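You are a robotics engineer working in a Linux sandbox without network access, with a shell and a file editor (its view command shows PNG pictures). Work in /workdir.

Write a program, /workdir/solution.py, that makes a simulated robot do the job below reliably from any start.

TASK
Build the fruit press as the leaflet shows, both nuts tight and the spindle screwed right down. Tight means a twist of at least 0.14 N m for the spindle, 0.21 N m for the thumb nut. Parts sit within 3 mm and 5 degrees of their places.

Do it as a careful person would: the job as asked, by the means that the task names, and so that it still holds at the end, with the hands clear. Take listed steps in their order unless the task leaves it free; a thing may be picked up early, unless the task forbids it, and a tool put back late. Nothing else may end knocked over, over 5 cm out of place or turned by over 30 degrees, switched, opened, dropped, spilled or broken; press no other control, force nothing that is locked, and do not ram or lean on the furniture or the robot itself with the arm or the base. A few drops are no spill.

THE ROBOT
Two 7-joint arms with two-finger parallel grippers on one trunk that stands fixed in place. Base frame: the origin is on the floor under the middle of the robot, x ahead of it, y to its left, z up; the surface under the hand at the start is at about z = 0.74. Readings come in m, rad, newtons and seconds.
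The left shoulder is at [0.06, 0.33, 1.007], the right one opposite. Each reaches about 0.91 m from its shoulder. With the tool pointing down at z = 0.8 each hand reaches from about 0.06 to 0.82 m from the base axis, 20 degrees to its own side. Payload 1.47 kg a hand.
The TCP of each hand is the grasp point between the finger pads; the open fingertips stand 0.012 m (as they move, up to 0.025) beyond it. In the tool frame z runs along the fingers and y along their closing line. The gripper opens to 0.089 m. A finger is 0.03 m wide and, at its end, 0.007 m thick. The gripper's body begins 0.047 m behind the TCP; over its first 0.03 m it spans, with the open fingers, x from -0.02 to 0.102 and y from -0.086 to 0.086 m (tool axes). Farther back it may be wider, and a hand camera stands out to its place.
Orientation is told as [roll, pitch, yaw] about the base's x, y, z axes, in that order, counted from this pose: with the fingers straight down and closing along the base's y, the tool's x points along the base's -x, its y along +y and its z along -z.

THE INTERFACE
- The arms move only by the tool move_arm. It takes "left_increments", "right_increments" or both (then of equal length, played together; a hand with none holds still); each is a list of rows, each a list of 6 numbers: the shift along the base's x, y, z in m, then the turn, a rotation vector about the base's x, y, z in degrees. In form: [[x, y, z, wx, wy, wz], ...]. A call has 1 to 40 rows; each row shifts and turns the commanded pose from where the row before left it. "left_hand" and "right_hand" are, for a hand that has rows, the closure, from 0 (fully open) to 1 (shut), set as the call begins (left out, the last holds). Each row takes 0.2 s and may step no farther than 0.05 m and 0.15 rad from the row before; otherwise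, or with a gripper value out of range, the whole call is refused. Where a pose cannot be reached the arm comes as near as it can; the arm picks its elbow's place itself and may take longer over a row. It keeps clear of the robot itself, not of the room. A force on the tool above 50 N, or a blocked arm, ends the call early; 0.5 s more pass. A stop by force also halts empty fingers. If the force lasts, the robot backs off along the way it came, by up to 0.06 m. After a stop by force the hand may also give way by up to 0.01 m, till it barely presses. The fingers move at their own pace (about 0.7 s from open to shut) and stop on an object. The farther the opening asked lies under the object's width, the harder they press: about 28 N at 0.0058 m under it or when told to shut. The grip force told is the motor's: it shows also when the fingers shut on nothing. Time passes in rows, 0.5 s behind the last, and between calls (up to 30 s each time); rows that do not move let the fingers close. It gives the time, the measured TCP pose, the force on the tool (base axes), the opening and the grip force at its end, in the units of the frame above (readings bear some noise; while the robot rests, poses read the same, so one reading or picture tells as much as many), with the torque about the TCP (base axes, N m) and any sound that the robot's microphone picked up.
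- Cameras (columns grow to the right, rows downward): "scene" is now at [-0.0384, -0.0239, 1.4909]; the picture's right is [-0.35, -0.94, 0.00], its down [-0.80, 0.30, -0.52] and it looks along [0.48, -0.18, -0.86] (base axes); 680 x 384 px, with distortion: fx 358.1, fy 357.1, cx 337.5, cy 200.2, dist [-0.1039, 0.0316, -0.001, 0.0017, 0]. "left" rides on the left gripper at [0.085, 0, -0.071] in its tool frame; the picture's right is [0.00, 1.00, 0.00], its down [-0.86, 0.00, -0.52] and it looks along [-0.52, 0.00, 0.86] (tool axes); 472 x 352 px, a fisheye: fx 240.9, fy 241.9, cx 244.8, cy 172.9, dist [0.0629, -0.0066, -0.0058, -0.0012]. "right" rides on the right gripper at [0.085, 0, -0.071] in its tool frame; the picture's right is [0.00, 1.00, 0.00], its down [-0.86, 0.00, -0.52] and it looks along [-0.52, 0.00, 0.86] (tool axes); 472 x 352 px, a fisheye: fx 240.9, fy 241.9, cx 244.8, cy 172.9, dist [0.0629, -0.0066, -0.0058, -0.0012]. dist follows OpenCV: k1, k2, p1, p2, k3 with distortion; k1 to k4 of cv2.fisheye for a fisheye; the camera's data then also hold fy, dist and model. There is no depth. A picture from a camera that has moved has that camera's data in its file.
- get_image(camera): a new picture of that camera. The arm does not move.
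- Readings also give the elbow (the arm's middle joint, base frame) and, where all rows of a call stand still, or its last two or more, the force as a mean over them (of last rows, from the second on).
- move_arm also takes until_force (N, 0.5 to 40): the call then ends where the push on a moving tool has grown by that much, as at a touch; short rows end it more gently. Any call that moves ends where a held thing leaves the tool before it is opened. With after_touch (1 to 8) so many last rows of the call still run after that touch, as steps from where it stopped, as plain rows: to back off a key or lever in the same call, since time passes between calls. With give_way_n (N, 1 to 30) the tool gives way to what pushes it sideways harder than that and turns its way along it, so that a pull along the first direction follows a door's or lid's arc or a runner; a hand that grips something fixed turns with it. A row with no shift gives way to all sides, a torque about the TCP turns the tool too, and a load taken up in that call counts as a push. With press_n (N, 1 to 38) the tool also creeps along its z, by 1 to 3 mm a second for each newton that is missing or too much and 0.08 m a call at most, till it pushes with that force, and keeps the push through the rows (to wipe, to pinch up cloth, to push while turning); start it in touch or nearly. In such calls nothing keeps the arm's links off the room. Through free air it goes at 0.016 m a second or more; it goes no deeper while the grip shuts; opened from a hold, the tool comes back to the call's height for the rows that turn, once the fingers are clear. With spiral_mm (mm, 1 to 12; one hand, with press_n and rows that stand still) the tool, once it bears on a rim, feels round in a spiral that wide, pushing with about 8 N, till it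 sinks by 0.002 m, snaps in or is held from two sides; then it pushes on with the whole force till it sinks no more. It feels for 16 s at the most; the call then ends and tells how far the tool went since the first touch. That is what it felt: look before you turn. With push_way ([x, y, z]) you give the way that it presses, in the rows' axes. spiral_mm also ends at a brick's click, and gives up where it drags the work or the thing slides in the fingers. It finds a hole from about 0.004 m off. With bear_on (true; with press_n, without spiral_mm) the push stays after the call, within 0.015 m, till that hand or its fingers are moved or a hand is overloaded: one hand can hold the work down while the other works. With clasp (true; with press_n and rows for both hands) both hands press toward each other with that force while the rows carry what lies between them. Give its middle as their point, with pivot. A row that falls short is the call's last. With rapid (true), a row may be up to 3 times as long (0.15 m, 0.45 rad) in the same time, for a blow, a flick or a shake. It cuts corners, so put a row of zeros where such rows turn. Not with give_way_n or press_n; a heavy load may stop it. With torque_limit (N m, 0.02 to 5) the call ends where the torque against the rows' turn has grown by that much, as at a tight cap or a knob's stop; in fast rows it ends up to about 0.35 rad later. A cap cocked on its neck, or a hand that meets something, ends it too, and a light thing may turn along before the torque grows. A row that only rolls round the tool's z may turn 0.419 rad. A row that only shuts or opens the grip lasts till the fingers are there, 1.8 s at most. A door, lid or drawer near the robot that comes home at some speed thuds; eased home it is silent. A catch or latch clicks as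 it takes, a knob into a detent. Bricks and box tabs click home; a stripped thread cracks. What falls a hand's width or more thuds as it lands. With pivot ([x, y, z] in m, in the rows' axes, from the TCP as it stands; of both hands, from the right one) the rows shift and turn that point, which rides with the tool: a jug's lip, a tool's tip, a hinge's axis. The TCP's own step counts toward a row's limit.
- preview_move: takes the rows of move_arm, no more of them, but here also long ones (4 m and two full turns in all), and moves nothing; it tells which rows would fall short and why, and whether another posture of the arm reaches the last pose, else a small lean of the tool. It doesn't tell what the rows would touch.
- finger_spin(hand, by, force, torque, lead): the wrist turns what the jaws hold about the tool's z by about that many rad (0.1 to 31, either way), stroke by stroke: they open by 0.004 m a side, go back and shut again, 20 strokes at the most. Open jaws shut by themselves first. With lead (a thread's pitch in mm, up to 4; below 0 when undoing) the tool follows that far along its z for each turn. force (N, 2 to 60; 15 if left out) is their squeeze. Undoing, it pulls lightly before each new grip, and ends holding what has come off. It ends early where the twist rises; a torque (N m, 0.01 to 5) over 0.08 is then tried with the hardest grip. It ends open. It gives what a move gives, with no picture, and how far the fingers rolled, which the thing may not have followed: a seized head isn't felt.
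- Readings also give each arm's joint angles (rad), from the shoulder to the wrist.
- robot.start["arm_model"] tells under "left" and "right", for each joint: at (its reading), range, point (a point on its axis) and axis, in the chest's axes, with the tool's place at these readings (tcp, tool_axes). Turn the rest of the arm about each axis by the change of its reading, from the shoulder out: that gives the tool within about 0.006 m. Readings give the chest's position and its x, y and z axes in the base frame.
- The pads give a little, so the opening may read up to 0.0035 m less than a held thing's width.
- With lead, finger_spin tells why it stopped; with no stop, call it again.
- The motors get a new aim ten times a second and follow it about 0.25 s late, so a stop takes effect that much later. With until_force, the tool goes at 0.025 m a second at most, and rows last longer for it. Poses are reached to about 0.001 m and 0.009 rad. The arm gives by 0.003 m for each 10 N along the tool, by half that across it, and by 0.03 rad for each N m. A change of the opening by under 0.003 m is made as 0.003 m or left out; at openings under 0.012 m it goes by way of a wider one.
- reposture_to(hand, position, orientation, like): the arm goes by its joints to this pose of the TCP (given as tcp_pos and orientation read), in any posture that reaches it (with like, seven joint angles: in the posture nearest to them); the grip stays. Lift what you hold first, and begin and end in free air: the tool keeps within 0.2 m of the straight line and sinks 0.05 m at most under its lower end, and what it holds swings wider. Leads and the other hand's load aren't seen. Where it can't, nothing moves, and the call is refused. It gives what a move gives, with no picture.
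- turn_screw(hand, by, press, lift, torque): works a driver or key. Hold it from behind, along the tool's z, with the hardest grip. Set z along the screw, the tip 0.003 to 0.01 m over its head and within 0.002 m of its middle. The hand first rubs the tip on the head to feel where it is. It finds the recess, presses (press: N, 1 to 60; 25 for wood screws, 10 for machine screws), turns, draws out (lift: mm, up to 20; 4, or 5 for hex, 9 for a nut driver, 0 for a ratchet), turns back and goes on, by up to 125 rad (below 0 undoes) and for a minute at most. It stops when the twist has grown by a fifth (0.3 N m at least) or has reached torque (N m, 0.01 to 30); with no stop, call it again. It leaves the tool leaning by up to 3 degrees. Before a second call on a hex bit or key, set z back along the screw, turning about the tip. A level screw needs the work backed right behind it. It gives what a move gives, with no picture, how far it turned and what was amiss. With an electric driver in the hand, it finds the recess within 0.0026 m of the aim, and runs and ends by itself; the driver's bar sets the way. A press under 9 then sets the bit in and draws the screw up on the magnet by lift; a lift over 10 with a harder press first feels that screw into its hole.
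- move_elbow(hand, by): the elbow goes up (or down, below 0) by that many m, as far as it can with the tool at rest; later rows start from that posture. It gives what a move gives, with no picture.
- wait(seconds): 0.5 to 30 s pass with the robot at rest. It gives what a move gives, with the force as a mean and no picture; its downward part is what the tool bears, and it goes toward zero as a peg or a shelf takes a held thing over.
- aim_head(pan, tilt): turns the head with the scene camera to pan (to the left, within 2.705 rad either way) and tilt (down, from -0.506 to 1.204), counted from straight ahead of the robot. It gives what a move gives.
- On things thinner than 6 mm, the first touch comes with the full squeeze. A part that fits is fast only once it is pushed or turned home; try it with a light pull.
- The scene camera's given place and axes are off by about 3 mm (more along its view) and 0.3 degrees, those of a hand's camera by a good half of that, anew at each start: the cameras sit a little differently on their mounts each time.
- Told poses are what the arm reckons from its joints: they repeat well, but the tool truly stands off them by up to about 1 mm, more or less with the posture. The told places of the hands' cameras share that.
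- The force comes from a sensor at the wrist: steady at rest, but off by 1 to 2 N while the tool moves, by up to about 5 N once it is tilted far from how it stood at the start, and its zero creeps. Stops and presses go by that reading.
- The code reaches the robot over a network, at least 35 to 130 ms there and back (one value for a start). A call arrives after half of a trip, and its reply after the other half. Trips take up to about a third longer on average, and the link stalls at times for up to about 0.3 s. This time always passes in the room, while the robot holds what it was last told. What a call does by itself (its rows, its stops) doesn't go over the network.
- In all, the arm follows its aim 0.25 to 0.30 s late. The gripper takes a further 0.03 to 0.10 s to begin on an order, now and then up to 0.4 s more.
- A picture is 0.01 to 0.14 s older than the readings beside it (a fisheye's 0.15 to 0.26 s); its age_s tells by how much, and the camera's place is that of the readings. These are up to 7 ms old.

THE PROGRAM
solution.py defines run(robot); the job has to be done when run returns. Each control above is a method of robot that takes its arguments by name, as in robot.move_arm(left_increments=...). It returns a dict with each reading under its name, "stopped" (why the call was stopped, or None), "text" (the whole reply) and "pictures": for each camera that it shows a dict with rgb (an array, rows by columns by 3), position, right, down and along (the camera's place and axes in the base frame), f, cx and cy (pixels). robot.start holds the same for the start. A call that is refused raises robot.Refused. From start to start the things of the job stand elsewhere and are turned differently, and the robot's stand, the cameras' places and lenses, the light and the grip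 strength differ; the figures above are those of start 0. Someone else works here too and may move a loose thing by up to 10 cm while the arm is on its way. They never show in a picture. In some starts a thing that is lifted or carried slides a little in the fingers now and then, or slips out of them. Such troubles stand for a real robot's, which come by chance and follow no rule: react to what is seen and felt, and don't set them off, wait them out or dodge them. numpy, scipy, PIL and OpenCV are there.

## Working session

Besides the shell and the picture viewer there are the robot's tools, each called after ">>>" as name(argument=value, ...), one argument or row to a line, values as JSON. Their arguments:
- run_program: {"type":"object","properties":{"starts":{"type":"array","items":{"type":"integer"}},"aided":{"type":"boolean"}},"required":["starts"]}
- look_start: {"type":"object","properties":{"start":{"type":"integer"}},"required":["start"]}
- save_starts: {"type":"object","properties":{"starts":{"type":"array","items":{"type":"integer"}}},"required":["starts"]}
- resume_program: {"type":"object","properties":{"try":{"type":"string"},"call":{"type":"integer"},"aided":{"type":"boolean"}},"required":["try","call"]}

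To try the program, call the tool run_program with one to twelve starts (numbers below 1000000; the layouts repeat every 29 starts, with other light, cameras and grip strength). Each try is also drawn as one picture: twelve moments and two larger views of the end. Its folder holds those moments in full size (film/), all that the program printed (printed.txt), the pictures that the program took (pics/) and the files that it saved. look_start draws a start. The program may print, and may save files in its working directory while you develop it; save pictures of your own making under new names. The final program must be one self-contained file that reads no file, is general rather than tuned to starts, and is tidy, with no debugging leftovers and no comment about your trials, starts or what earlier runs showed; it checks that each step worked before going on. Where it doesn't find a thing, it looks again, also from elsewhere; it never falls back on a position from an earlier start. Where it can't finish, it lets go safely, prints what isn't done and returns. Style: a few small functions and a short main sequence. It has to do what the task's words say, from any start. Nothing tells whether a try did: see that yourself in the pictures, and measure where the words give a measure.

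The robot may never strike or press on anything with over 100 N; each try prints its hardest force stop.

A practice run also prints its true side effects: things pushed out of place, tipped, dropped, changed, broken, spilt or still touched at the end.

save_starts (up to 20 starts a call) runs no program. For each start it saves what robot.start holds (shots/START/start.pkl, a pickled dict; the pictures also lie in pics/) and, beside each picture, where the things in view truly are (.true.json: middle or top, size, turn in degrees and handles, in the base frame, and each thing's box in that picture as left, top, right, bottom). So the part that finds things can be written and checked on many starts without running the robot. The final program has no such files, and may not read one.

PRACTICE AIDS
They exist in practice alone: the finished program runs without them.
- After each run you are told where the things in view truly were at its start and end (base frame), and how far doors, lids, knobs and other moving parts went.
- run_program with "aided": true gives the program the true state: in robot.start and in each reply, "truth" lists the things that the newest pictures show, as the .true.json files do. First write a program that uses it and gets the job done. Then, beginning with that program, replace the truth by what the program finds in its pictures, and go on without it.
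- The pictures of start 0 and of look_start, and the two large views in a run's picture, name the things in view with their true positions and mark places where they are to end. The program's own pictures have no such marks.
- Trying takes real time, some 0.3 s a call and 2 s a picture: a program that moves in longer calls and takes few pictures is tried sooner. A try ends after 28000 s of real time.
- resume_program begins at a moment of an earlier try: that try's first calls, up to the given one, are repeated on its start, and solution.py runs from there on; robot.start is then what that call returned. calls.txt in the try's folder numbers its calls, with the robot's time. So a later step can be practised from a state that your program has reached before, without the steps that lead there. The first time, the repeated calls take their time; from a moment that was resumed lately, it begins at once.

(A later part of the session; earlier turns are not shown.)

>>> run_program(
  starts=[22,25,8,14,15,17,18,19,0,2,5,10],
  aided=true,
)

```text
start 22: the program ran to its end; ended at 1686 s after 830 calls; force stops 0; side effects: none; picture: runs/030_start22/film.png
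truly, at the start (base frame, m): stave middle [0.63, 0.152, 0.801], turned -100.0 degrees; stave middle [0.695, 0.107, 0.801], turned -100.0 degrees; stave middle [0.613, 0.052, 0.801], turned -100.0 degrees; stave middle [0.684, 0.04, 0.801], turned -100.0 degrees; stave middle [0.707, 0.174, 0.801], turned -100.0 degrees; stave middle [0.619, 0.085, 0.801], turned -100.0 degrees; stave middle [0.678, 0.006, 0.801], turned -100.0 degrees; stave middle [0.607, 0.018, 0.801], turned -100.0 degrees; stave middle [0.701, 0.14, 0.801], turned -100.0 degrees; stave middle [0.636, 0.186, 0.801], turned -100.0 degrees; stave middle [0.69, 0.073, 0.801], turned -100.0 degrees; stave middle [0.624, 0.119, 0.801], turned -100.0 degrees; black hoop middle [0.436, 0.061, 0.749], turned -85.0 degrees; red top hoop middle [0.665, -0.463, 0.75], turned -83.0 degrees; pressing plate middle [0.536, -0.72, 0.761], turned -148.0 degrees; pressing block middle [0.649, -0.692, 0.806], turned 175.0 degrees
truly, at the end (base frame, m): stave middle [0.511, -0.22, 0.829], turned -90.0 degrees; stave middle [0.537, -0.267, 0.829], turned 150.0 degrees; stave middle [0.62, -0.22, 0.829], turned -89.0 degrees; stave middle [0.613, -0.193, 0.829], turned -61.0 degrees; stave middle [0.593, -0.268, 0.829], turned -150.0 degrees; stave middle [0.593, -0.172, 0.829], turned 150.0 degrees; stave middle [0.565, -0.165, 0.829], turned -1.0 degrees; stave middle [0.565, -0.274, 0.829], turned 0.0 degrees; stave middle [0.538, -0.172, 0.829], turned 30.0 degrees; stave middle [0.517, -0.193, 0.829], turned 60.0 degrees; stave middle [0.518, -0.247, 0.829], turned -59.0 degrees; black hoop middle [0.565, -0.22, 0.799], turned -180.0 degrees; red top hoop middle [0.566, -0.219, 0.877], turned 1.0 degrees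; pressing block middle [0.567, -0.22, 0.854], turned -138.0 degrees; crossbar middle [0.566, -0.219, 0.932], turned -90.0 degrees; spindle middle [0.566, -0.219, 0.956], turned 109.0 degrees

start 25: the program ran to its end; ended at 2174 s after 1019 calls; force stops 0; side effects: none; picture: runs/030_start25/film.png
truly, at the start (base frame, m): stave middle [0.472, 0.124, 0.801], turned -73.0 degrees; stave middle [0.551, 0.113, 0.801], turned -73.0 degrees; stave middle [0.502, 0.027, 0.801], turned -73.0 degrees; stave middle [0.571, 0.048, 0.801], turned -73.0 degrees; stave middle [0.531, 0.178, 0.801], turned -73.0 degrees; stave middle [0.492, 0.059, 0.801], turned -73.0 degrees; stave middle [0.581, 0.015, 0.801], turned -73.0 degrees; stave middle [0.512, -0.006, 0.801], turned -73.0 degrees; stave middle [0.541, 0.145, 0.801], turned -73.0 degrees; stave middle [0.462, 0.157, 0.801], turned -73.0 degrees; stave middle [0.561, 0.08, 0.801], turned -73.0 degrees; stave middle [0.482, 0.092, 0.801], turned -73.0 degrees; black hoop middle [0.326, 0.166, 0.749], turned -77.0 degrees; red top hoop middle [0.461, -0.357, 0.75], turned 42.0 degrees; pressing plate middle [0.434, -0.623, 0.761], turned -165.0 degrees; pressing block middle [0.626, -0.557, 0.806], turned -52.0 degrees
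truly, at the end (base frame, m): stave middle [0.387, -0.122, 0.829], turned -150.0 degrees; stave middle [0.442, -0.122, 0.829], turned 150.0 degrees; stave middle [0.361, -0.17, 0.829], turned -90.0 degrees; stave middle [0.463, -0.142, 0.829], turned 120.0 degrees; stave middle [0.415, -0.115, 0.829], turned 0.0 degrees; stave middle [0.367, -0.197, 0.829], turned 120.0 degrees; stave middle [0.415, -0.225, 0.829], turned 0.0 degrees; stave middle [0.367, -0.142, 0.829], turned -120.0 degrees; stave middle [0.443, -0.218, 0.829], turned -149.0 degrees; stave middle [0.463, -0.197, 0.829], turned -119.0 degrees; stave middle [0.388, -0.217, 0.829], turned -30.0 degrees; black hoop middle [0.416, -0.17, 0.799], turned -1.0 degrees; red top hoop middle [0.416, -0.17, 0.877], turned 0.0 degrees; pressing plate middle [0.415, -0.169, 0.795], turned -72.0 degrees; pressing block middle [0.416, -0.169, 0.854], turned -5.0 degrees; crossbar middle [0.416, -0.169, 0.932], turned -90.0 degrees

start 8: the program ran to its end; ended at 1584 s after 761 calls; force stops 0; side effects: none; picture: runs/030_start8/film.png
truly, at the start (base frame, m): stave middle [0.608, 0.104, 0.801], turned -104.0 degrees; stave middle [0.67, 0.054, 0.801], turned -104.0 degrees; stave middle [0.583, 0.005, 0.801], turned -104.0 degrees; stave middle [0.653, -0.012, 0.801], turned -104.0 degrees; stave middle [0.687, 0.119, 0.801], turned -104.0 degrees; stave middle [0.592, 0.038, 0.801], turned -104.0 degrees; stave middle [0.645, -0.045, 0.801], turned -104.0 degrees; stave middle [0.575, -0.028, 0.801], turned -104.0 degrees; stave middle [0.678, 0.086, 0.801], turned -104.0 degrees; stave middle [0.617, 0.137, 0.801], turned -104.0 degrees; stave middle [0.661, 0.021,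 0.801], turned -104.0 degrees; stave middle [0.6, 0.071, 0.801], turned -104.0 degrees; black hoop middle [0.412, 0.172, 0.749], turned 90.0 degrees; red top hoop middle [0.656, -0.306, 0.75], turned 98.0 degrees; pressing plate middle [0.549, -0.689, 0.761], turned -158.0 degrees; pressing block middle [0.375, -0.659, 0.806], turned -1.0 degrees
truly, at the end (base frame, m): stave middle [0.488, -0.122, 0.829], turned -149.0 degrees; stave middle [0.488, -0.217, 0.829], turned 150.0 degrees; stave middle [0.562, -0.143, 0.829], turned 120.0 degrees; stave middle [0.567, -0.169, 0.829], turned -90.0 degrees; stave middle [0.468, -0.143, 0.829], turned 60.0 degrees; stave middle [0.543, -0.217, 0.829], turned -148.0 degrees; stave middle [0.515, -0.115, 0.829], turned 0.0 degrees; stave middle [0.515, -0.225, 0.829], turned 1.0 degrees; stave middle [0.46, -0.17, 0.829], turned 90.0 degrees; stave middle [0.468, -0.197, 0.829], turned -61.0 degrees; stave middle [0.562, -0.197, 0.829], turned -121.0 degrees; stave middle [0.542, -0.123, 0.829], turned 150.0 degrees; black hoop middle [0.514, -0.169, 0.799], turned 179.0 degrees; red top hoop middle [0.515, -0.171, 0.877], turned -179.0 degrees; pressing plate middle [0.514, -0.17, 0.795], turned -110.0 degrees; pressing block middle [0.515, -0.169, 0.854], turned 59.0 degrees

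start 14: the program ran to its end; ended at 1767 s after 859 calls; force stops 0; side effects: none; picture: runs/030_start14/film.png
truly, at the start (base frame, m): stave middle [0.668, 0.18, 0.801], turned -83.0 degrees; stave middle [0.744, 0.155, 0.801], turned -83.0 degrees; stave middle [0.681, 0.078, 0.801], turned -83.0 degrees; stave middle [0.752, 0.087, 0.801], turned -83.0 degrees; stave middle [0.735, 0.222, 0.801], turned -83.0 degrees; stave middle [0.677, 0.112, 0.801], turned -83.0 degrees; stave middle [0.757, 0.054, 0.801], turned -83.0 degrees; stave middle [0.685, 0.045, 0.801], turned -83.0 degrees; stave middle [0.739, 0.189, 0.801], turned -83.0 degrees; stave middle [0.664, 0.213, 0.801], turned -83.0 degrees; stave middle [0.748, 0.121, 0.801], turned -83.0 degrees; stave middle [0.672, 0.146, 0.801], turned -83.0 degrees; black hoop middle [0.52, 0.033, 0.749], turned -90.0 degrees; red top hoop middle [0.677, -0.39, 0.75], turned -141.0 degrees; pressing plate middle [0.86, -0.531, 0.761], turned -15.0 degrees; pressing block middle [0.709, -0.694, 0.806], turned 127.0 degrees
truly, at the end (base frame, m): stave middle [0.663, -0.143, 0.829], turned -60.0 degrees; stave middle [0.663, -0.197, 0.829], turned 60.0 degrees; stave middle [0.567, -0.142, 0.829], turned -121.0 degrees; stave middle [0.567, -0.197, 0.829], turned -60.0 degrees; stave middle [0.615, -0.115, 0.829], turned 1.0 degrees; stave middle [0.56, -0.17, 0.829], turned -90.0 degrees; stave middle [0.588, -0.217, 0.829], turned 150.0 degrees; stave middle [0.615, -0.225, 0.829], turned -180.0 degrees; stave middle [0.67, -0.17, 0.829], turned -90.0 degrees; stave middle [0.643, -0.122, 0.829], turned 150.0 degrees; stave middle [0.643, -0.217, 0.829], turned 31.0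 degrees; stave middle [0.588, -0.122, 0.829], turned 31.0 degrees; black hoop middle [0.615, -0.17, 0.799], turned 180.0 degrees; red top hoop middle [0.616, -0.17, 0.877], turned 180.0 degrees; pressing plate middle [0.616, -0.171, 0.795], turned 17.0 degrees; pressing block middle [0.616, -0.17, 0.854], turned 172.0 degrees

start 15: the program ran to its end; ended at 1487 s after 719 calls; force stops 0; side effects: none; picture: runs/030_start15/film.png
truly, at the start (base frame, m): stave middle [0.522, 0.073, 0.801], turned -90.0 degrees; stave middle [0.595, 0.04, 0.801], turned -90.0 degrees; stave middle [0.523, -0.029, 0.801], turned -90.0 degrees; stave middle [0.595, -0.028, 0.801], turned -90.0 degrees; stave middle [0.594, 0.108, 0.801], turned -90.0 degrees; stave middle [0.523, 0.005, 0.801], turned -90.0 degrees; stave middle [0.596, -0.062, 0.801], turned -90.0 degrees; stave middle [0.524, -0.063, 0.801], turned -90.0 degrees; stave middle [0.594, 0.074, 0.801], turned -90.0 degrees; stave middle [0.522, 0.107, 0.801], turned -90.0 degrees; stave middle [0.595, 0.006, 0.801], turned -90.0 degrees; stave middle [0.523, 0.039, 0.801], turned -90.0 degrees; black hoop middle [0.472, 0.224, 0.749], turned -180.0 degrees; red top hoop middle [0.528, -0.442, 0.75], turned -87.0 degrees; pressing plate middle [0.433, -0.636, 0.761], turned -55.0 degrees; pressing block middle [0.606, -0.61, 0.806], turned -4.0 degrees
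truly, at the end (base frame, m): stave middle [0.513, -0.192, 0.829], turned 120.0 degrees; stave middle [0.492, -0.172, 0.829], turned 150.0 degrees; stave middle [0.418, -0.247, 0.829], turned 121.0 degrees; stave middle [0.438, -0.172, 0.829], turned -149.0 degrees; stave middle [0.465, -0.165, 0.829], turned 0.0 degrees; stave middle [0.411, -0.22, 0.829], turned 90.0 degrees; stave middle [0.513, -0.248, 0.829], turned -119.0 degrees; stave middle [0.438, -0.267, 0.829], turned 150.0 degrees; stave middle [0.52, -0.22, 0.829], turned -90.0 degrees; stave middle [0.465, -0.275, 0.829], turned 0.0 degrees; stave middle [0.493, -0.268, 0.829], turned -150.0 degrees; stave middle [0.417, -0.192, 0.829], turned 60.0 degrees; black hoop middle [0.465, -0.219, 0.799], turned -1.0 degrees; red top hoop middle [0.466, -0.219, 0.877], turned -1.0 degrees; pressing plate middle [0.466, -0.22, 0.795], turned 5.0 degrees; pressing block middle [0.466, -0.22, 0.854], turned 41.0 degrees

start 17: the program ran to its end; ended at 2348 s after 1080 calls; force stops 0; side effects: none; picture: runs/030_start17/film.png
truly, at the start (base frame, m): stave middle [0.656, 0.124, 0.801], turned -70.0 degrees; stave middle [0.735, 0.117, 0.801], turned -70.0 degrees; stave middle [0.691, 0.028, 0.801], turned -70.0 degrees; stave middle [0.759, 0.053, 0.801], turned -70.0 degrees; stave middle [0.712, 0.181, 0.801], turned -70.0 degrees; stave middle [0.68, 0.06, 0.801], turned -70.0 degrees; stave middle [0.771, 0.021, 0.801], turned -70.0 degrees; stave middle [0.703, -0.003, 0.801], turned -70.0 degrees; stave middle [0.724, 0.149, 0.801], turned -70.0 degrees; stave middle [0.644, 0.156, 0.801], turned -70.0 degrees; stave middle [0.747, 0.085, 0.801], turned -70.0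 degrees; stave middle [0.668, 0.092, 0.801], turned -70.0 degrees; black hoop middle [0.487, 0.054, 0.749], turned -85.0 degrees; red top hoop middle [0.723, -0.465, 0.75], turned -111.0 degrees; pressing plate middle [0.516, -0.674, 0.761], turned 74.0 degrees; pressing block middle [0.691, -0.649, 0.806], turned -115.0 degrees
truly, at the end (base frame, m): stave middle [0.663, -0.143, 0.829], turned -60.0 degrees; stave middle [0.643, -0.122, 0.829], turned -30.0 degrees; stave middle [0.56, -0.17, 0.829], turned -90.0 degrees; stave middle [0.567, -0.197, 0.829], turned -60.0 degrees; stave middle [0.615, -0.225, 0.829], turned 0.0 degrees; stave middle [0.643, -0.217, 0.829], turned 31.0 degrees; stave middle [0.587, -0.218, 0.829], turned -30.0 degrees; stave middle [0.567, -0.142, 0.829], turned -121.0 degrees; stave middle [0.67, -0.17, 0.829], turned -90.0 degrees; stave middle [0.615, -0.115, 0.829], turned 0.0 degrees; stave middle [0.588, -0.122, 0.829], turned 31.0 degrees; stave middle [0.663, -0.197, 0.829], turned -120.0 degrees; black hoop middle [0.615, -0.171, 0.799], turned -180.0 degrees; red top hoop middle [0.616, -0.169, 0.877], turned 0.0 degrees; pressing plate middle [0.616, -0.17, 0.795], turned 119.0 degrees; pressing block middle [0.616, -0.17, 0.854], turned 161.0 degrees

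start 18: the program ran to its end; ended at 1809 s after 840 calls; force stops 0; side effects: none; picture: runs/030_start18/film.png
truly, at the start (base frame, m): stave middle [0.572, 0.185, 0.801], turned -97.0 degrees; stave middle [0.639, 0.142, 0.801], turned -97.0 degrees; stave middle [0.56, 0.083, 0.801], turned -97.0 degrees; stave middle [0.631, 0.075, 0.801], turned -97.0 degrees; stave middle [0.648, 0.21, 0.801], turned -97.0 degrees; stave middle [0.564, 0.117, 0.801], turned -97.0 degrees; stave middle [0.627, 0.041, 0.801], turned -97.0 degrees; stave middle [0.556, 0.05, 0.801], turned -97.0 degrees; stave middle [0.644, 0.176, 0.801], turned -97.0 degrees; stave middle [0.576, 0.218, 0.801], turned -97.0 degrees; stave middle [0.635, 0.108, 0.801], turned -97.0 degrees; stave middle [0.568, 0.151, 0.801], turned -97.0 degrees; black hoop middle [0.386, 0.11, 0.749], turned -86.0 degrees; red top hoop middle [0.607, -0.356, 0.75], turned -174.0 degrees; pressing plate middle [0.64, -0.517, 0.761], turned 161.0 degrees; pressing block middle [0.527, -0.604, 0.806], turned 165.0 degrees
truly, at the end (base frame, m): stave middle [0.563, -0.143, 0.829], turned -60.0 degrees; stave middle [0.467, -0.198, 0.829], turned 120.0 degrees; stave middle [0.488, -0.123, 0.829], turned -150.0 degrees; stave middle [0.467, -0.143, 0.829], turned 59.0 degrees; stave middle [0.543, -0.122, 0.829], turned 150.0 degrees; stave middle [0.562, -0.198, 0.829], turned -119.0 degrees; stave middle [0.515, -0.115, 0.829], turned 0.0 degrees; stave middle [0.46, -0.17, 0.829], turned 90.0 degrees; stave middle [0.515, -0.225, 0.829], turned 179.0 degrees; stave middle [0.488, -0.218, 0.829], turned 150.0 degrees; stave middle [0.543, -0.218, 0.829], turned -150.0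 degrees; black hoop middle [0.515, -0.17, 0.799], turned 179.0 degrees; red top hoop middle [0.515, -0.17, 0.877], turned -180.0 degrees; pressing plate middle [0.517, -0.17, 0.795], turned -169.0 degrees; pressing block middle [0.517, -0.17, 0.854], turned -151.0 degrees; crossbar middle [0.514, -0.17, 0.932], turned 90.0 degrees

start 19: the program ran to its end; ended at 1641 s after 763 calls; force stops 0; side effects: none; picture: runs/030_start19/film.png
truly, at the start (base frame, m): stave middle [0.487, 0.194, 0.801], turned -81.0 degrees; stave middle [0.564, 0.172, 0.801], turned -81.0 degrees; stave middle [0.503, 0.094, 0.801], turned -81.0 degrees; stave middle [0.574, 0.104, 0.801], turned -81.0 degrees; stave middle [0.553, 0.239, 0.801], turned -81.0 degrees; stave middle [0.498, 0.127, 0.801], turned -81.0 degrees; stave middle [0.579, 0.071, 0.801], turned -81.0 degrees; stave middle [0.508, 0.06, 0.801], turned -81.0 degrees; stave middle [0.559, 0.205, 0.801], turned -81.0 degrees; stave middle [0.482, 0.228, 0.801], turned -81.0 degrees; stave middle [0.569, 0.138, 0.801], turned -81.0 degrees; stave middle [0.493, 0.161, 0.801], turned -81.0 degrees; black hoop middle [0.338, 0.15, 0.749], turned -82.0 degrees; red top hoop middle [0.537, -0.348, 0.75], turned -121.0 degrees; pressing plate middle [0.6, -0.611, 0.761], turned -96.0 degrees; pressing block middle [0.542, -0.494, 0.806], turned -96.0 degrees
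truly, at the end (base frame, m): stave middle [0.513, -0.092, 0.829], turned 120.0 degrees; stave middle [0.417, -0.092, 0.829], turned -121.0 degrees; stave middle [0.417, -0.147, 0.829], turned 120.0 degrees; stave middle [0.52, -0.12, 0.829], turned -91.0 degrees; stave middle [0.438, -0.072, 0.829], turned 30.0 degrees; stave middle [0.492, -0.167, 0.829], turned -150.0 degrees; stave middle [0.465, -0.175, 0.829], turned 0.0 degrees; stave middle [0.41, -0.12, 0.829], turned -89.0 degrees; stave middle [0.438, -0.167, 0.829], turned -31.0 degrees; stave middle [0.465, -0.065, 0.829], turned -2.0 degrees; stave middle [0.513, -0.147, 0.829], turned -120.0 degrees; stave middle [0.493, -0.072, 0.829], turned 150.0 degrees; black hoop middle [0.466, -0.119, 0.799], turned 180.0 degrees; red top hoop middle [0.465, -0.121, 0.877], turned 179.0 degrees; pressing plate middle [0.464, -0.12, 0.795], turned -41.0 degrees; pressing block middle [0.464, -0.12, 0.854], turned -50.0 degrees

start 0: the program ran to its end; ended at 1526 s after 743 calls; force stops 0; side effects: none; picture: runs/030_start0/film.png
truly, at the start (base frame, m): stave middle [0.476, 0.187, 0.801], turned -78.0 degrees; stave middle [0.554, 0.168, 0.801], turned -78.0 degrees; stave middle [0.497, 0.087, 0.801], turned -78.0 degrees; stave middle [0.568, 0.101, 0.801], turned -78.0 degrees; stave middle [0.54, 0.234, 0.801], turned -78.0 degrees; stave middle [0.49, 0.12, 0.801], turned -78.0 degrees; stave middle [0.574, 0.068, 0.801], turned -78.0 degrees; stave middle [0.504, 0.053, 0.801], turned -78.0 degrees; stave middle [0.547, 0.201, 0.801], turned -78.0 degrees; stave middle [0.47, 0.22, 0.801], turned -78.0 degrees; stave middle [0.561, 0.135, 0.801], turned -78.0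 degrees; stave middle [0.483, 0.153, 0.801], turned -78.0 degrees; black hoop middle [0.301, 0.11, 0.749], turned -82.0 degrees; red top hoop middle [0.475, -0.402, 0.75], turned -84.0 degrees; pressing plate middle [0.332, -0.646, 0.761], turned -139.0 degrees; pressing block middle [0.476, -0.551, 0.806], turned 106.0 degrees
truly, at the end (base frame, m): stave middle [0.463, -0.093, 0.829], turned -60.0 degrees; stave middle [0.463, -0.148, 0.829], turned -121.0 degrees; stave middle [0.367, -0.148, 0.829], turned -60.0 degrees; stave middle [0.47, -0.12, 0.829], turned -91.0 degrees; stave middle [0.388, -0.072, 0.829], turned 30.0 degrees; stave middle [0.388, -0.168, 0.829], turned -29.0 degrees; stave middle [0.415, -0.175, 0.829], turned 0.0 degrees; stave middle [0.36, -0.12, 0.829], turned -90.0 degrees; stave middle [0.367, -0.092, 0.829], turned -120.0 degrees; stave middle [0.415, -0.065, 0.829], turned 0.0 degrees; stave middle [0.442, -0.073, 0.829], turned 150.0 degrees; stave middle [0.442, -0.167, 0.829], turned -150.0 degrees; black hoop middle [0.415, -0.119, 0.799], turned 0.0 degrees; red top hoop middle [0.415, -0.121, 0.877], turned -3.0 degrees; pressing plate middle [0.415, -0.12, 0.795], turned -67.0 degrees; pressing block middle [0.415, -0.12, 0.854], turned 166.0 degrees

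start 2: the program ran to its end; ended at 1788 s after 813 calls; force stops 5, the hardest at 208 N; side effects: none; picture: runs/030_start2/film.png
truly, at the start (base frame, m): stave middle [0.554, 0.143, 0.801], turned -84.0 degrees; stave middle [0.629, 0.117, 0.801], turned -84.0 degrees; stave middle [0.564, 0.042, 0.801], turned -84.0 degrees; stave middle [0.636, 0.049, 0.801], turned -84.0 degrees; stave middle [0.622, 0.184, 0.801], turned -84.0 degrees; stave middle [0.561, 0.076, 0.801], turned -84.0 degrees; stave middle [0.639, 0.015, 0.801], turned -84.0 degrees; stave middle [0.568, 0.008, 0.801], turned -84.0 degrees; stave middle [0.626, 0.151, 0.801], turned -84.0 degrees; stave middle [0.551, 0.177, 0.801], turned -84.0 degrees; stave middle [0.633, 0.083, 0.801], turned -84.0 degrees; stave middle [0.558, 0.11, 0.801], turned -84.0 degrees; black hoop middle [0.355, 0.218, 0.749], turned -123.0 degrees; red top hoop middle [0.529, -0.384, 0.75], turned -89.0 degrees; pressing plate middle [0.525, -0.627, 0.761], turned -38.0 degrees; pressing block middle [0.306, -0.527, 0.806], turned -169.0 degrees
truly, at the end (base frame, m): stave middle [0.418, -0.147, 0.829], turned -60.0 degrees; stave middle [0.438, -0.072, 0.829], turned -149.0 degrees; stave middle [0.512, -0.092, 0.829], turned 120.0 degrees; stave middle [0.41, -0.12, 0.829], turned 90.0 degrees; stave middle [0.492, -0.167, 0.829], turned -149.0 degrees; stave middle [0.465, -0.175, 0.829], turned 1.0 degrees; stave middle [0.513, -0.147, 0.829], turned -120.0 degrees; stave middle [0.438, -0.168, 0.829], turned -29.0 degrees; stave middle [0.465, -0.065, 0.829], turned 0.0 degrees; stave middle [0.418, -0.092, 0.829], turned -120.0 degrees; black hoop middle [0.465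, -0.12, 0.799], turned 1.0 degrees; red top hoop middle [0.466, -0.121, 0.877], turned 0.0 degrees; pressing plate middle [0.466, -0.12, 0.795], turned 22.0 degrees; pressing block middle [0.466, -0.119, 0.854], turned -94.0 degrees; crossbar middle [0.465, -0.119, 0.932], turned 90.0 degrees; spindle middle [0.465, -0.119, 0.956], turned 166.0 degrees

start 5: the program ran to its end; ended at 1550 s after 740 calls; force stops 0; side effects: none; picture: runs/030_start5/film.png
truly, at the start (base frame, m): stave middle [0.554, 0.165, 0.801], turned -105.0 degrees; stave middle [0.614, 0.113, 0.801], turned -105.0 degrees; stave middle [0.527, 0.066, 0.801], turned -105.0 degrees; stave middle [0.597, 0.047, 0.801], turned -105.0 degrees; stave middle [0.632, 0.179, 0.801], turned -105.0 degrees; stave middle [0.536, 0.099, 0.801], turned -105.0 degrees; stave middle [0.588, 0.015, 0.801], turned -105.0 degrees; stave middle [0.518, 0.033, 0.801], turned -105.0 degrees; stave middle [0.623, 0.146, 0.801], turned -105.0 degrees; stave middle [0.563, 0.197, 0.801], turned -105.0 degrees; stave middle [0.606, 0.08, 0.801], turned -105.0 degrees; stave middle [0.545, 0.132, 0.801], turned -105.0 degrees; black hoop middle [0.392, 0.107, 0.749], turned -91.0 degrees; red top hoop middle [0.507, -0.334, 0.75], turned -170.0 degrees; pressing plate middle [0.394, -0.68, 0.761], turned 129.0 degrees; pressing block middle [0.482, -0.503, 0.806], turned -90.0 degrees
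truly, at the end (base frame, m): stave middle [0.438, -0.072, 0.829], turned 30.0 degrees; stave middle [0.512, -0.148, 0.829], turned 60.0 degrees; stave middle [0.418, -0.147, 0.829], turned 120.0 degrees; stave middle [0.52, -0.12, 0.829], turned -90.0 degrees; stave middle [0.465, -0.174, 0.829], turned -180.0 degrees; stave middle [0.41, -0.12, 0.829], turned 90.0 degrees; stave middle [0.465, -0.065, 0.829], turned 0.0 degrees; stave middle [0.438, -0.167, 0.829], turned -30.0 degrees; stave middle [0.513, -0.093, 0.829], turned -61.0 degrees; stave middle [0.493, -0.072, 0.829], turned 150.0 degrees; stave middle [0.493, -0.167, 0.829], turned 31.0 degrees; stave middle [0.418, -0.092, 0.829], turned 60.0 degrees; black hoop middle [0.465, -0.119, 0.799], turned -180.0 degrees; red top hoop middle [0.464, -0.119, 0.877], turned -179.0 degrees; pressing plate middle [0.465, -0.119, 0.795], turned -156.0 degrees; pressing block middle [0.465, -0.119, 0.854], turned -46.0 degrees

start 10: the program ran to its end; ended at 1490 s after 722 calls; force stops 0; side effects: none; picture: runs/030_start10/film.png
truly, at the start (base frame, m): stave middle [0.496, 0.151, 0.801], turned -85.0 degrees; stave middle [0.571, 0.123, 0.801], turned -85.0 degrees; stave middle [0.505, 0.049, 0.801], turned -85.0 degrees; stave middle [0.576, 0.055, 0.801], turned -85.0 degrees; stave middle [0.565, 0.191, 0.801], turned -85.0 degrees; stave middle [0.502, 0.083, 0.801], turned -85.0 degrees; stave middle [0.579, 0.021, 0.801], turned -85.0 degrees; stave middle [0.507, 0.015, 0.801], turned -85.0 degrees; stave middle [0.568, 0.157, 0.801], turned -85.0 degrees; stave middle [0.494, 0.185, 0.801], turned -85.0 degrees; stave middle [0.574, 0.089, 0.801], turned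 -85.0 degrees; stave middle [0.499, 0.117, 0.801], turned -85.0 degrees; black hoop middle [0.352, 0.142, 0.749], turned 103.0 degrees; red top hoop middle [0.553, -0.439, 0.75], turned -7.0 degrees; pressing plate middle [0.648, -0.608, 0.761], turned 130.0 degrees; pressing block middle [0.47, -0.64, 0.806], turned -54.0 degrees
truly, at the end (base frame, m): stave middle [0.52, -0.17, 0.829], turned -90.0 degrees; stave middle [0.513, -0.197, 0.829], turned -121.0 degrees; stave middle [0.418, -0.198, 0.829], turned -59.0 degrees; stave middle [0.512, -0.142, 0.829], turned 120.0 degrees; stave middle [0.418, -0.143, 0.829], turned -121.0 degrees; stave middle [0.438, -0.217, 0.829], turned 149.0 degrees; stave middle [0.465, -0.225, 0.829], turned 0.0 degrees; stave middle [0.411, -0.17, 0.829], turned -90.0 degrees; stave middle [0.493, -0.217, 0.829], turned -149.0 degrees; stave middle [0.465, -0.116, 0.829], turned 0.0 degrees; stave middle [0.492, -0.123, 0.829], turned 150.0 degrees; stave middle [0.438, -0.123, 0.829], turned 32.0 degrees; black hoop middle [0.466, -0.17, 0.799], turned 0.0 degrees; red top hoop middle [0.467, -0.171, 0.877], turned 1.0 degrees; pressing plate middle [0.464, -0.17, 0.795], turned 176.0 degrees; pressing block middle [0.465, -0.171, 0.854], turned -9.0 degrees
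```

```bash
cd /workdir; for d in runs/030_*; do echo "== $d $(grep -c 'spun.*twist' $d/log.txt) tight"; grep -vE "^ *[0-9]+ +[0-9]+s " $d/log.txt | cut -c1-170; done; grep "passed its limit\|blocked" runs/030_start2/trace.txt | cut -c1-420
```

```text
== runs/030_start0 3 tight
black hoop: the grip has failed
== runs/030_start10 3 tight
== runs/030_start14 3 tight
== runs/030_start15 3 tight
== runs/030_start17 3 tight
block: it has slipped out of the fingers
block: it has slipped out of the fingers
stave: it does not go in
stave: it has slipped out of the fingers
stave: it has slipped out of the fingers
== runs/030_start18 3 tight
spindle: it does not go in
spindle: it has slipped out of the fingers
== runs/030_start19 3 tight
stave: it has slipped out of the fingers
== runs/030_start2 3 tight
thumb nut: it is not where it was
spindle: stopped in row 6 (right hand): the force on the tool passed its limit at 208 N (the readings are from after the stop); the commanded pose is now the measured one
spindle: stopped in row 6 (right hand): the force on the tool passed its limit at 195 N (the readings are from after the stop); the commanded pose is now the measured one
spindle: stopped in row 6 (right hand): the force on the tool passed its limit at 159 N (the readings are from after the stop); the commanded pose is now the measured one
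spindle: stopped in row 6 (right hand): the force on the tool passed its limit at 147 N (the readings are from after the stop); the commanded pose is now the measured one
spindle: stopped in row 6 (right hand): the force on the tool passed its limit at 116 N (the readings are from after the stop); the commanded pose is now the measured one
== runs/030_start22 3 tight
red hoop: the grip has failed
== runs/030_start25 4 tight
plate: it is not where it was
plate: it has slipped out of the fingers
block: it has slipped out of the fingers
stave: it has slipped out of the fingers
stave: it has slipped out of the fingers
black hoop: it has slipped out of the fingers
== runs/030_start5 3 tight
== runs/030_start8 3 tight
plate: it is not where it was
633 1324.7 move_arm {'right_increments': 6, 'rapid': True, 'right_hand': 0.6846846846846847} -> [0.3403, -0.2392, 0.8695] O[-0.037, -0.087, -2.733] F[-1.5, -1.3, 0.6] M[0.19, -0.16, -0.02] w0.0276 q[0.168, -0.391, 0.131, 2.705, 0.096, 0.918, -0.183] stopped in row 6 (right hand): the force on the tool passed its limit at 208 N (the readings are from after the stop); the commanded pose is now the measured one [("right
644 1361.0 move_arm {'right_increments': 6, 'rapid': True, 'right_hand': 0.6846846846846847} -> [0.3407, -0.2391, 0.8676] O[-0.052, -0.072, -2.735] F[0.2, -0.8, -0.4] M[0.12, 0.04, -0.02] w0.0281 q[0.07, -0.405, 0.22, 2.719, 0.164, 0.902, -0.243] stopped in row 6 (right hand): the force on the tool passed its limit at 195 N (the readings are from after the stop); the commanded pose is now the measured one [("right jo
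655 1397.6 move_arm {'right_increments': 6, 'rapid': True, 'right_hand': 0.6846846846846847} -> [0.3395, -0.2375, 0.8682] O[-0.028, -0.089, -2.735] F[-1.0, -0.4, -0.4] M[0.1, -0.08, 0.06] w0.0283 q[-0.035, -0.408, 0.346, 2.705, 0.19, 0.925, -0.25] stopped in row 6 (right hand): the force on the tool passed its limit at 159 N (the readings are from after the stop); the commanded pose is now the measured one [("right j
666 1434.3 move_arm {'right_increments': 6, 'rapid': True, 'right_hand': 0.6846846846846847} -> [0.3408, -0.2381, 0.8718] O[-0.044, -0.091, -2.737] F[-1.2, -1.1, -0.1] M[0.12, -0.1, -0.03] w0.0281 q[-0.131, -0.421, 0.428, 2.691, 0.248, 0.949, -0.304] stopped in row 6 (right hand): the force on the tool passed its limit at 147 N (the readings are from after the stop); the commanded pose is now the measured one [("righ
677 1471.5 move_arm {'right_increments': 6, 'rapid': True, 'right_hand': 0.6846846846846847} -> [0.3409, -0.2376, 0.8738] O[-0.039, -0.105, -2.735] F[0.2, -0.7, -0.4] M[0.08, 0.04, -0.03] w0.0276 q[-0.223, -0.435, 0.522, 2.676, 0.283, 0.979, -0.333] stopped in row 6 (right hand): the force on the tool passed its limit at 116 N (the readings are from after the stop); the commanded pose is now the measured one [("right
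```

```bash
cd /workdir; grep -E "^ *(6[2-9][0-9]|7[0-2][0-9]) |^spindle" runs/030_start2/log.txt | cut -c1-170; grep -E "^(62[89]|63[0-3]|68[0-9]|69[0-5]) " runs/030_start2/trace.txt | cut -c1-270; grep "found holder\|found spindle" runs/030_start2/log.txt | head -2; ls runs/030_start2/v | sort -n | awk -F. '$1>=625 && $1<=700' | tr '\n' ' '
```

```text
 620  1287s spun 30 -26.38 201.50 the twist at the wrist rose to the torque asked for ['right_moment: [0.07, 0.04, -0.02]', 'fingers rolled: 18.483', 'strokes: 9', 'stopp
 622  1288s sits thumb nut 0.81 [ 0.78  0.64 -1.8 ] [-0.52  0.35  0.07]
 624  1292s found spindle 0.69+0.72 [ 344.87 -233.47  751.76] t88 0.66+0.71 [ 344.83 -233.42  751.58] t88
 630  1305s found spindle 0.72+0.67 [ 344.97 -233.37  751.73] t88 0.70+0.63 [ 344.97 -233.44  751.65] t88
 630  1305s PLAN spindle table [ 575.38 -262.11  746.44] r x-1 z5 lean-84 c4.5 tw6/37 st0.23
spindle: stopped in row 6 (right hand): the force on the tool passed its limit at 208 N (the readings are from after the stop); the commanded pose is now the measured one
 635  1327s found spindle 0.69+0.66 [ 345.15 -233.11  751.54] t87 0.69+0.65 [ 345.07 -233.03  751.22] t87
 641  1340s found spindle 0.72+0.67 [ 344.83 -233.12  751.66] t88 0.70+0.63 [ 344.82 -233.11  751.53] t88
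 641  1340s PLAN spindle table [ 575.38 -262.11  746.44] r x-1 z5 lean-84 c4.5 tw7/37 st0.23
spindle: stopped in row 6 (right hand): the force on the tool passed its limit at 195 N (the readings are from after the stop); the commanded pose is now the measured one
 646  1364s found spindle 0.72+0.69 [ 344.99 -233.07  751.16] t86 0.70+0.69 [ 345.06 -233.04  750.89] t85
 652  1377s found spindle 0.72+0.68 [ 344.77 -233.05  751.72] t88 0.70+0.66 [ 344.76 -233.06  751.73] t89
 652  1377s PLAN spindle table [ 575.38 -262.11  746.44] r x-1 z5 lean-84 c4.5 tw6/37 st0.23
spindle: stopped in row 6 (right hand): the force on the tool passed its limit at 159 N (the readings are from after the stop); the commanded pose is now the measured one
 657  1400s found spindle 0.73+0.71 [ 344.82 -233.1   751.59] t88 0.71+0.70 [ 344.79 -233.02  751.41] t87
 663  1413s found spindle 0.72+0.67 [ 344.74 -233.13  751.89] t89 0.70+0.64 [ 344.75 -233.11  751.75] t89
 663  1413s PLAN spindle table [ 575.38 -262.11  746.44] r x-1 z5 lean-84 c4.5 tw6/37 st0.24
spindle: stopped in row 6 (right hand): the force on the tool passed its limit at 147 N (the readings are from after the stop); the commanded pose is now the measured one
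 668  1437s found spindle 0.69+0.67 [ 344.84 -232.88  751.63] t87 0.66+0.66 [ 344.71 -232.74  751.55] t88
 674  1450s found spindle 0.70+0.68 [ 344.76 -233.01  751.93] t89 0.68+0.65 [ 344.79 -233.01  751.93] t89
 674  1450s PLAN spindle table [ 575.38 -262.11  746.44] r x-1 z5 lean-84 c4.5 tw6/37 st0.24
spindle: stopped in row 6 (right hand): the force on the tool passed its limit at 116 N (the readings are from after the stop); the commanded pose is now the measured one
 679  1474s found spindle 0.69+0.67 [ 344.98 -233.03  751.21] t86 0.71+0.65 [ 344.93 -232.87  751.35] t87
 685  1487s found spindle 0.72+0.67 [ 344.73 -233.02  751.84] t89 0.70+0.64 [ 344.78 -233.12  751.76] t89
 685  1487s PLAN spindle table [ 575.38 -262.11  746.44] r x33 z58 lean0 c8.0 tw-85/-54 st0.24
 689  1510s hover spindle 0.56 [0.4  0.   0.31] [ 1.58  1.07 -0.06]
 693  1515s gripped 0.84 13.60 [ 0.1 -1.  -0.2]
 698  1536s set down [0.58 0.13 0.18] [-0.4 -0.7  0. ]
 701  1538s sits spindle 0.51 [-0.27 -0.24  1.38] [-3.17 -0.56 -0.55]
 701  1538s PLAN spindle base [  0.   0. 198.] r x0 z8 lean-55 c2.5 tw33/70 st0.58
 707  1550s hover spindle 0.63 [-1.16 -0.07  1.14] [-1.78 -1.01  0.89]
 710  1554s gripped 0.73 14.00 [1.4 0.6 1.3]
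 717  1566s in hand spindle 0.74 foot [ 0.9   1.03 -2.41] [ 0.02 -0.47  1.93] 
 720  1572s anchor 0.55 [ 0.33 -0.48 -0.33] [ 0.    0.   -0.01]
 725  1578s mouth [-0.94  0.53 -2.29] [ 0.03 -0.25  0.23] [-1.5 -1.2 -0.5]
 726  1594s felt [-1.24  1.03 -1.49] [-0.9 -1.  -0.5] stopped in row 2 (right hand): it sank and bears again, or is held from two sides; the commanded pose is now the mea
 727  1595s pulled 7.90 [-1.7 -2.  -1.6] stopped in row 4 (right hand): the force on the tool changed by as much as was asked; the commanded pose now lies on the row's li
628 1300.8 get_image {'camera': 'right'} -> None ONone FNone MNone wNone qNone  [('taken', '')]
629 1304.9 move_arm {'right_increments': 17, 'rapid': True, 'right_hand': 0.0} -> [0.3417, -0.212, 1.0077] O[-0.004, 0.002, -1.417] F[0.2, -0.8, -0.3] M[0.12, 0.03, -0.02] w0.0888 q[0.543, -0.597, -0.119, 2.456, -0.066, 1.283, -1.262]  [("right joints allow a turn about
630 1304.9 get_image {'camera': 'right'} -> None ONone FNone MNone wNone qNone  [('taken', '')]
631 1322.9 move_arm {'right_increments': 15, 'rapid': True, 'right_hand': 0.0} -> [0.3122, -0.2441, 1.0111] O[0.002, 0.217, -2.817] F[0.3, -0.8, 0.0] M[0.1, 0.04, 0.0] w0.0888 q[0.169, -0.974, 0.117, 2.704, 0.12, 1.194, -0.11]  [("right joints allow a turn about the too
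632 1322.9 get_image {'camera': 'right'} -> None ONone FNone MNone wNone qNone  [('taken', '')]
633 1324.7 move_arm {'right_increments': 6, 'rapid': True, 'right_hand': 0.6846846846846847} -> [0.3403, -0.2392, 0.8695] O[-0.037, -0.087, -2.733] F[-1.5, -1.3, 0.6] M[0.19, -0.16, -0.02] w0.0276 q[0.168, -0.391, 0.131, 2.705, 0.096, 0.918, -0.183] stopped in row 6 (ri
680 1480.0 move_arm {'right_increments': 6, 'rapid': True, 'right_hand': 0.0} -> [0.3231, -0.2409, 1.0102] O[-0.004, 0.178, -2.818] F[-0.2, -0.7, -0.5] M[0.1, -0.03, -0.02] w0.0888 q[-0.162, -0.944, 0.354, 2.642, 0.349, 1.251, -0.332]  [("right joints allow a turn about
681 1480.0 get_image {'camera': 'right'} -> None ONone FNone MNone wNone qNone  [('taken', '')]
682 1483.1 move_arm {'right_increments': 12, 'rapid': True, 'right_hand': 0.0} -> [0.3557, -0.2517, 1.0078] O[0.002, 0.002, 2.072] F[0.0, -0.5, -0.8] M[0.06, 0.01, -0.02] w0.0888 q[-0.646, -0.808, 0.675, 2.428, 0.473, 1.415, 0.852]  [("right joints allow a turn about th
683 1483.1 get_image {'camera': 'right'} -> None ONone FNone MNone wNone qNone  [('taken', '')]
684 1487.2 move_arm {'right_increments': 17, 'rapid': True, 'right_hand': 0.0} -> [0.3422, -0.2114, 1.008] O[0.0, -0.004, -1.419] F[0.1, -0.8, -0.8] M[0.11, 0.03, -0.03] w0.0888 q[0.075, -0.614, 0.262, 2.452, 0.152, 1.293, -1.477]  [("right joints allow a turn about the
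685 1487.2 get_image {'camera': 'right'} -> None ONone FNone MNone wNone qNone  [('taken', '')]
686 1506.9 move_arm {'right_increments': 15, 'rapid': True, 'right_hand': 0.0} -> [0.3114, -0.2442, 1.0103] O[0.0, 0.222, -2.814] F[0.1, -0.9, -0.5] M[0.11, 0.0, -0.01] w0.0888 q[-0.225, -1.065, 0.382, 2.693, 0.421, 1.283, -0.407]  [("right joints allow a turn about the
687 1506.9 get_image {'camera': 'right'} -> None ONone FNone MNone wNone qNone  [('taken', '')]
688 1510.0 move_arm {'right_increments': 12, 'rapid': True, 'right_hand': 0.6846846846846847} -> [0.3746, -0.2473, 0.8306] O[-0.021, 0.101, 1.974] F[0.4, -0.7, -0.4] M[0.08, 0.06, -0.03] w0.0281 q[-0.89, -0.745, 1.285, 2.702, 0.853, 0.864, 0.852]  [("right joints allow 
689 1510.0 get_image {'camera': 'right'} -> None ONone FNone MNone wNone qNone  [('taken', '')]
690 1511.2 move_arm {'right_increments': 2, 'rapid': False} -> [0.3778, -0.2513, 0.8023] O[-0.021, 0.072, 1.967] F[0.4, -1.0, -0.4] M[0.12, 0.06, -0.02] w0.0281 q[-1.004, -0.642, 1.412, 2.71, 0.899, 0.747, 0.812]  [("right joints allow a turn about the tool's z of", [2.
691 1512.4 move_arm {'right_increments': 2, 'rapid': False} -> [0.3779, -0.2514, 0.8024] O[-0.014, 0.066, 1.978] F[0.2, -0.8, -0.5] M[0.1, 0.02, -0.02] w0.0281 q[-1.011, -0.637, 1.412, 2.705, 0.892, 0.752, 0.805]  [("right joints allow a turn about the tool's z of", [2.
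692 1514.2 move_arm {'right_increments': 6, 'until_force': 4} -> [0.3781, -0.2534, 0.7742] O[-0.021, 0.072, 1.967] F[0.3, -0.8, -0.2] M[0.09, 0.05, -0.02] w0.0281 q[-1.147, -0.569, 1.592, 2.714, 0.951, 0.625, 0.782]  [("right joints allow a turn about the tool's z of", 
693 1515.2 move_arm {'right_increments': 1, 'right_hand': 1.0} -> [0.3779, -0.2536, 0.7741] O[-0.019, 0.072, 1.967] F[0.1, -1.0, -0.2] M[0.07, 0.07, -0.01] w0.0136 q[-1.147, -0.569, 1.592, 2.714, 0.951, 0.625, 0.782]  [("right joints allow a turn about the tool's z of",
694 1518.7 move_arm {'right_increments': 14, 'rapid': False} -> [0.3838, -0.2596, 1.008] O[-0.014, 0.068, 1.978] F[0.3, -0.8, -2.0] M[0.07, 0.03, -0.03] w0.0136 q[-0.859, -0.866, 0.824, 2.377, 0.555, 1.405, 0.848]  [("right joints allow a turn about the tool's z of", [2
695 1522.3 move_arm {'right_increments': 15, 'rapid': False} -> [0.636, -0.2449, 1.009] O[-0.106, 0.106, 2.341] F[0.1, -0.8, -1.7] M[0.08, -0.02, -0.01] w0.0136 q[-2.035, -0.503, 1.948, 1.635, 0.501, 1.187, 0.628]  [("right joints allow a turn about the tool's z of", [2
  28    43s found holder 1.22+0.73 [ 356.33 -346.01  755.  ] t0 0.50+0.43 [ 356.32 -360.32  755.  ] t0
  28    43s found spindle 0.61+0.61 [ 345.08 -233.07  751.65] t88 0.61+0.61 [ 345.19 -233.03  751.55] t88
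626.pkl 628.pkl 630.pkl 632.pkl 635.pkl 637.pkl 639.pkl 641.pkl 643.pkl 646.pkl 648.pkl 650.pkl 652.pkl 654.pkl 657.pkl 659.pkl 661.pkl 663.pkl 665.pkl 668.pkl 670.pkl 672.pkl 674.pkl 676.pkl 679.pkl 681.pkl 683.pkl 685.pkl 687.pkl 689.pkl 
```

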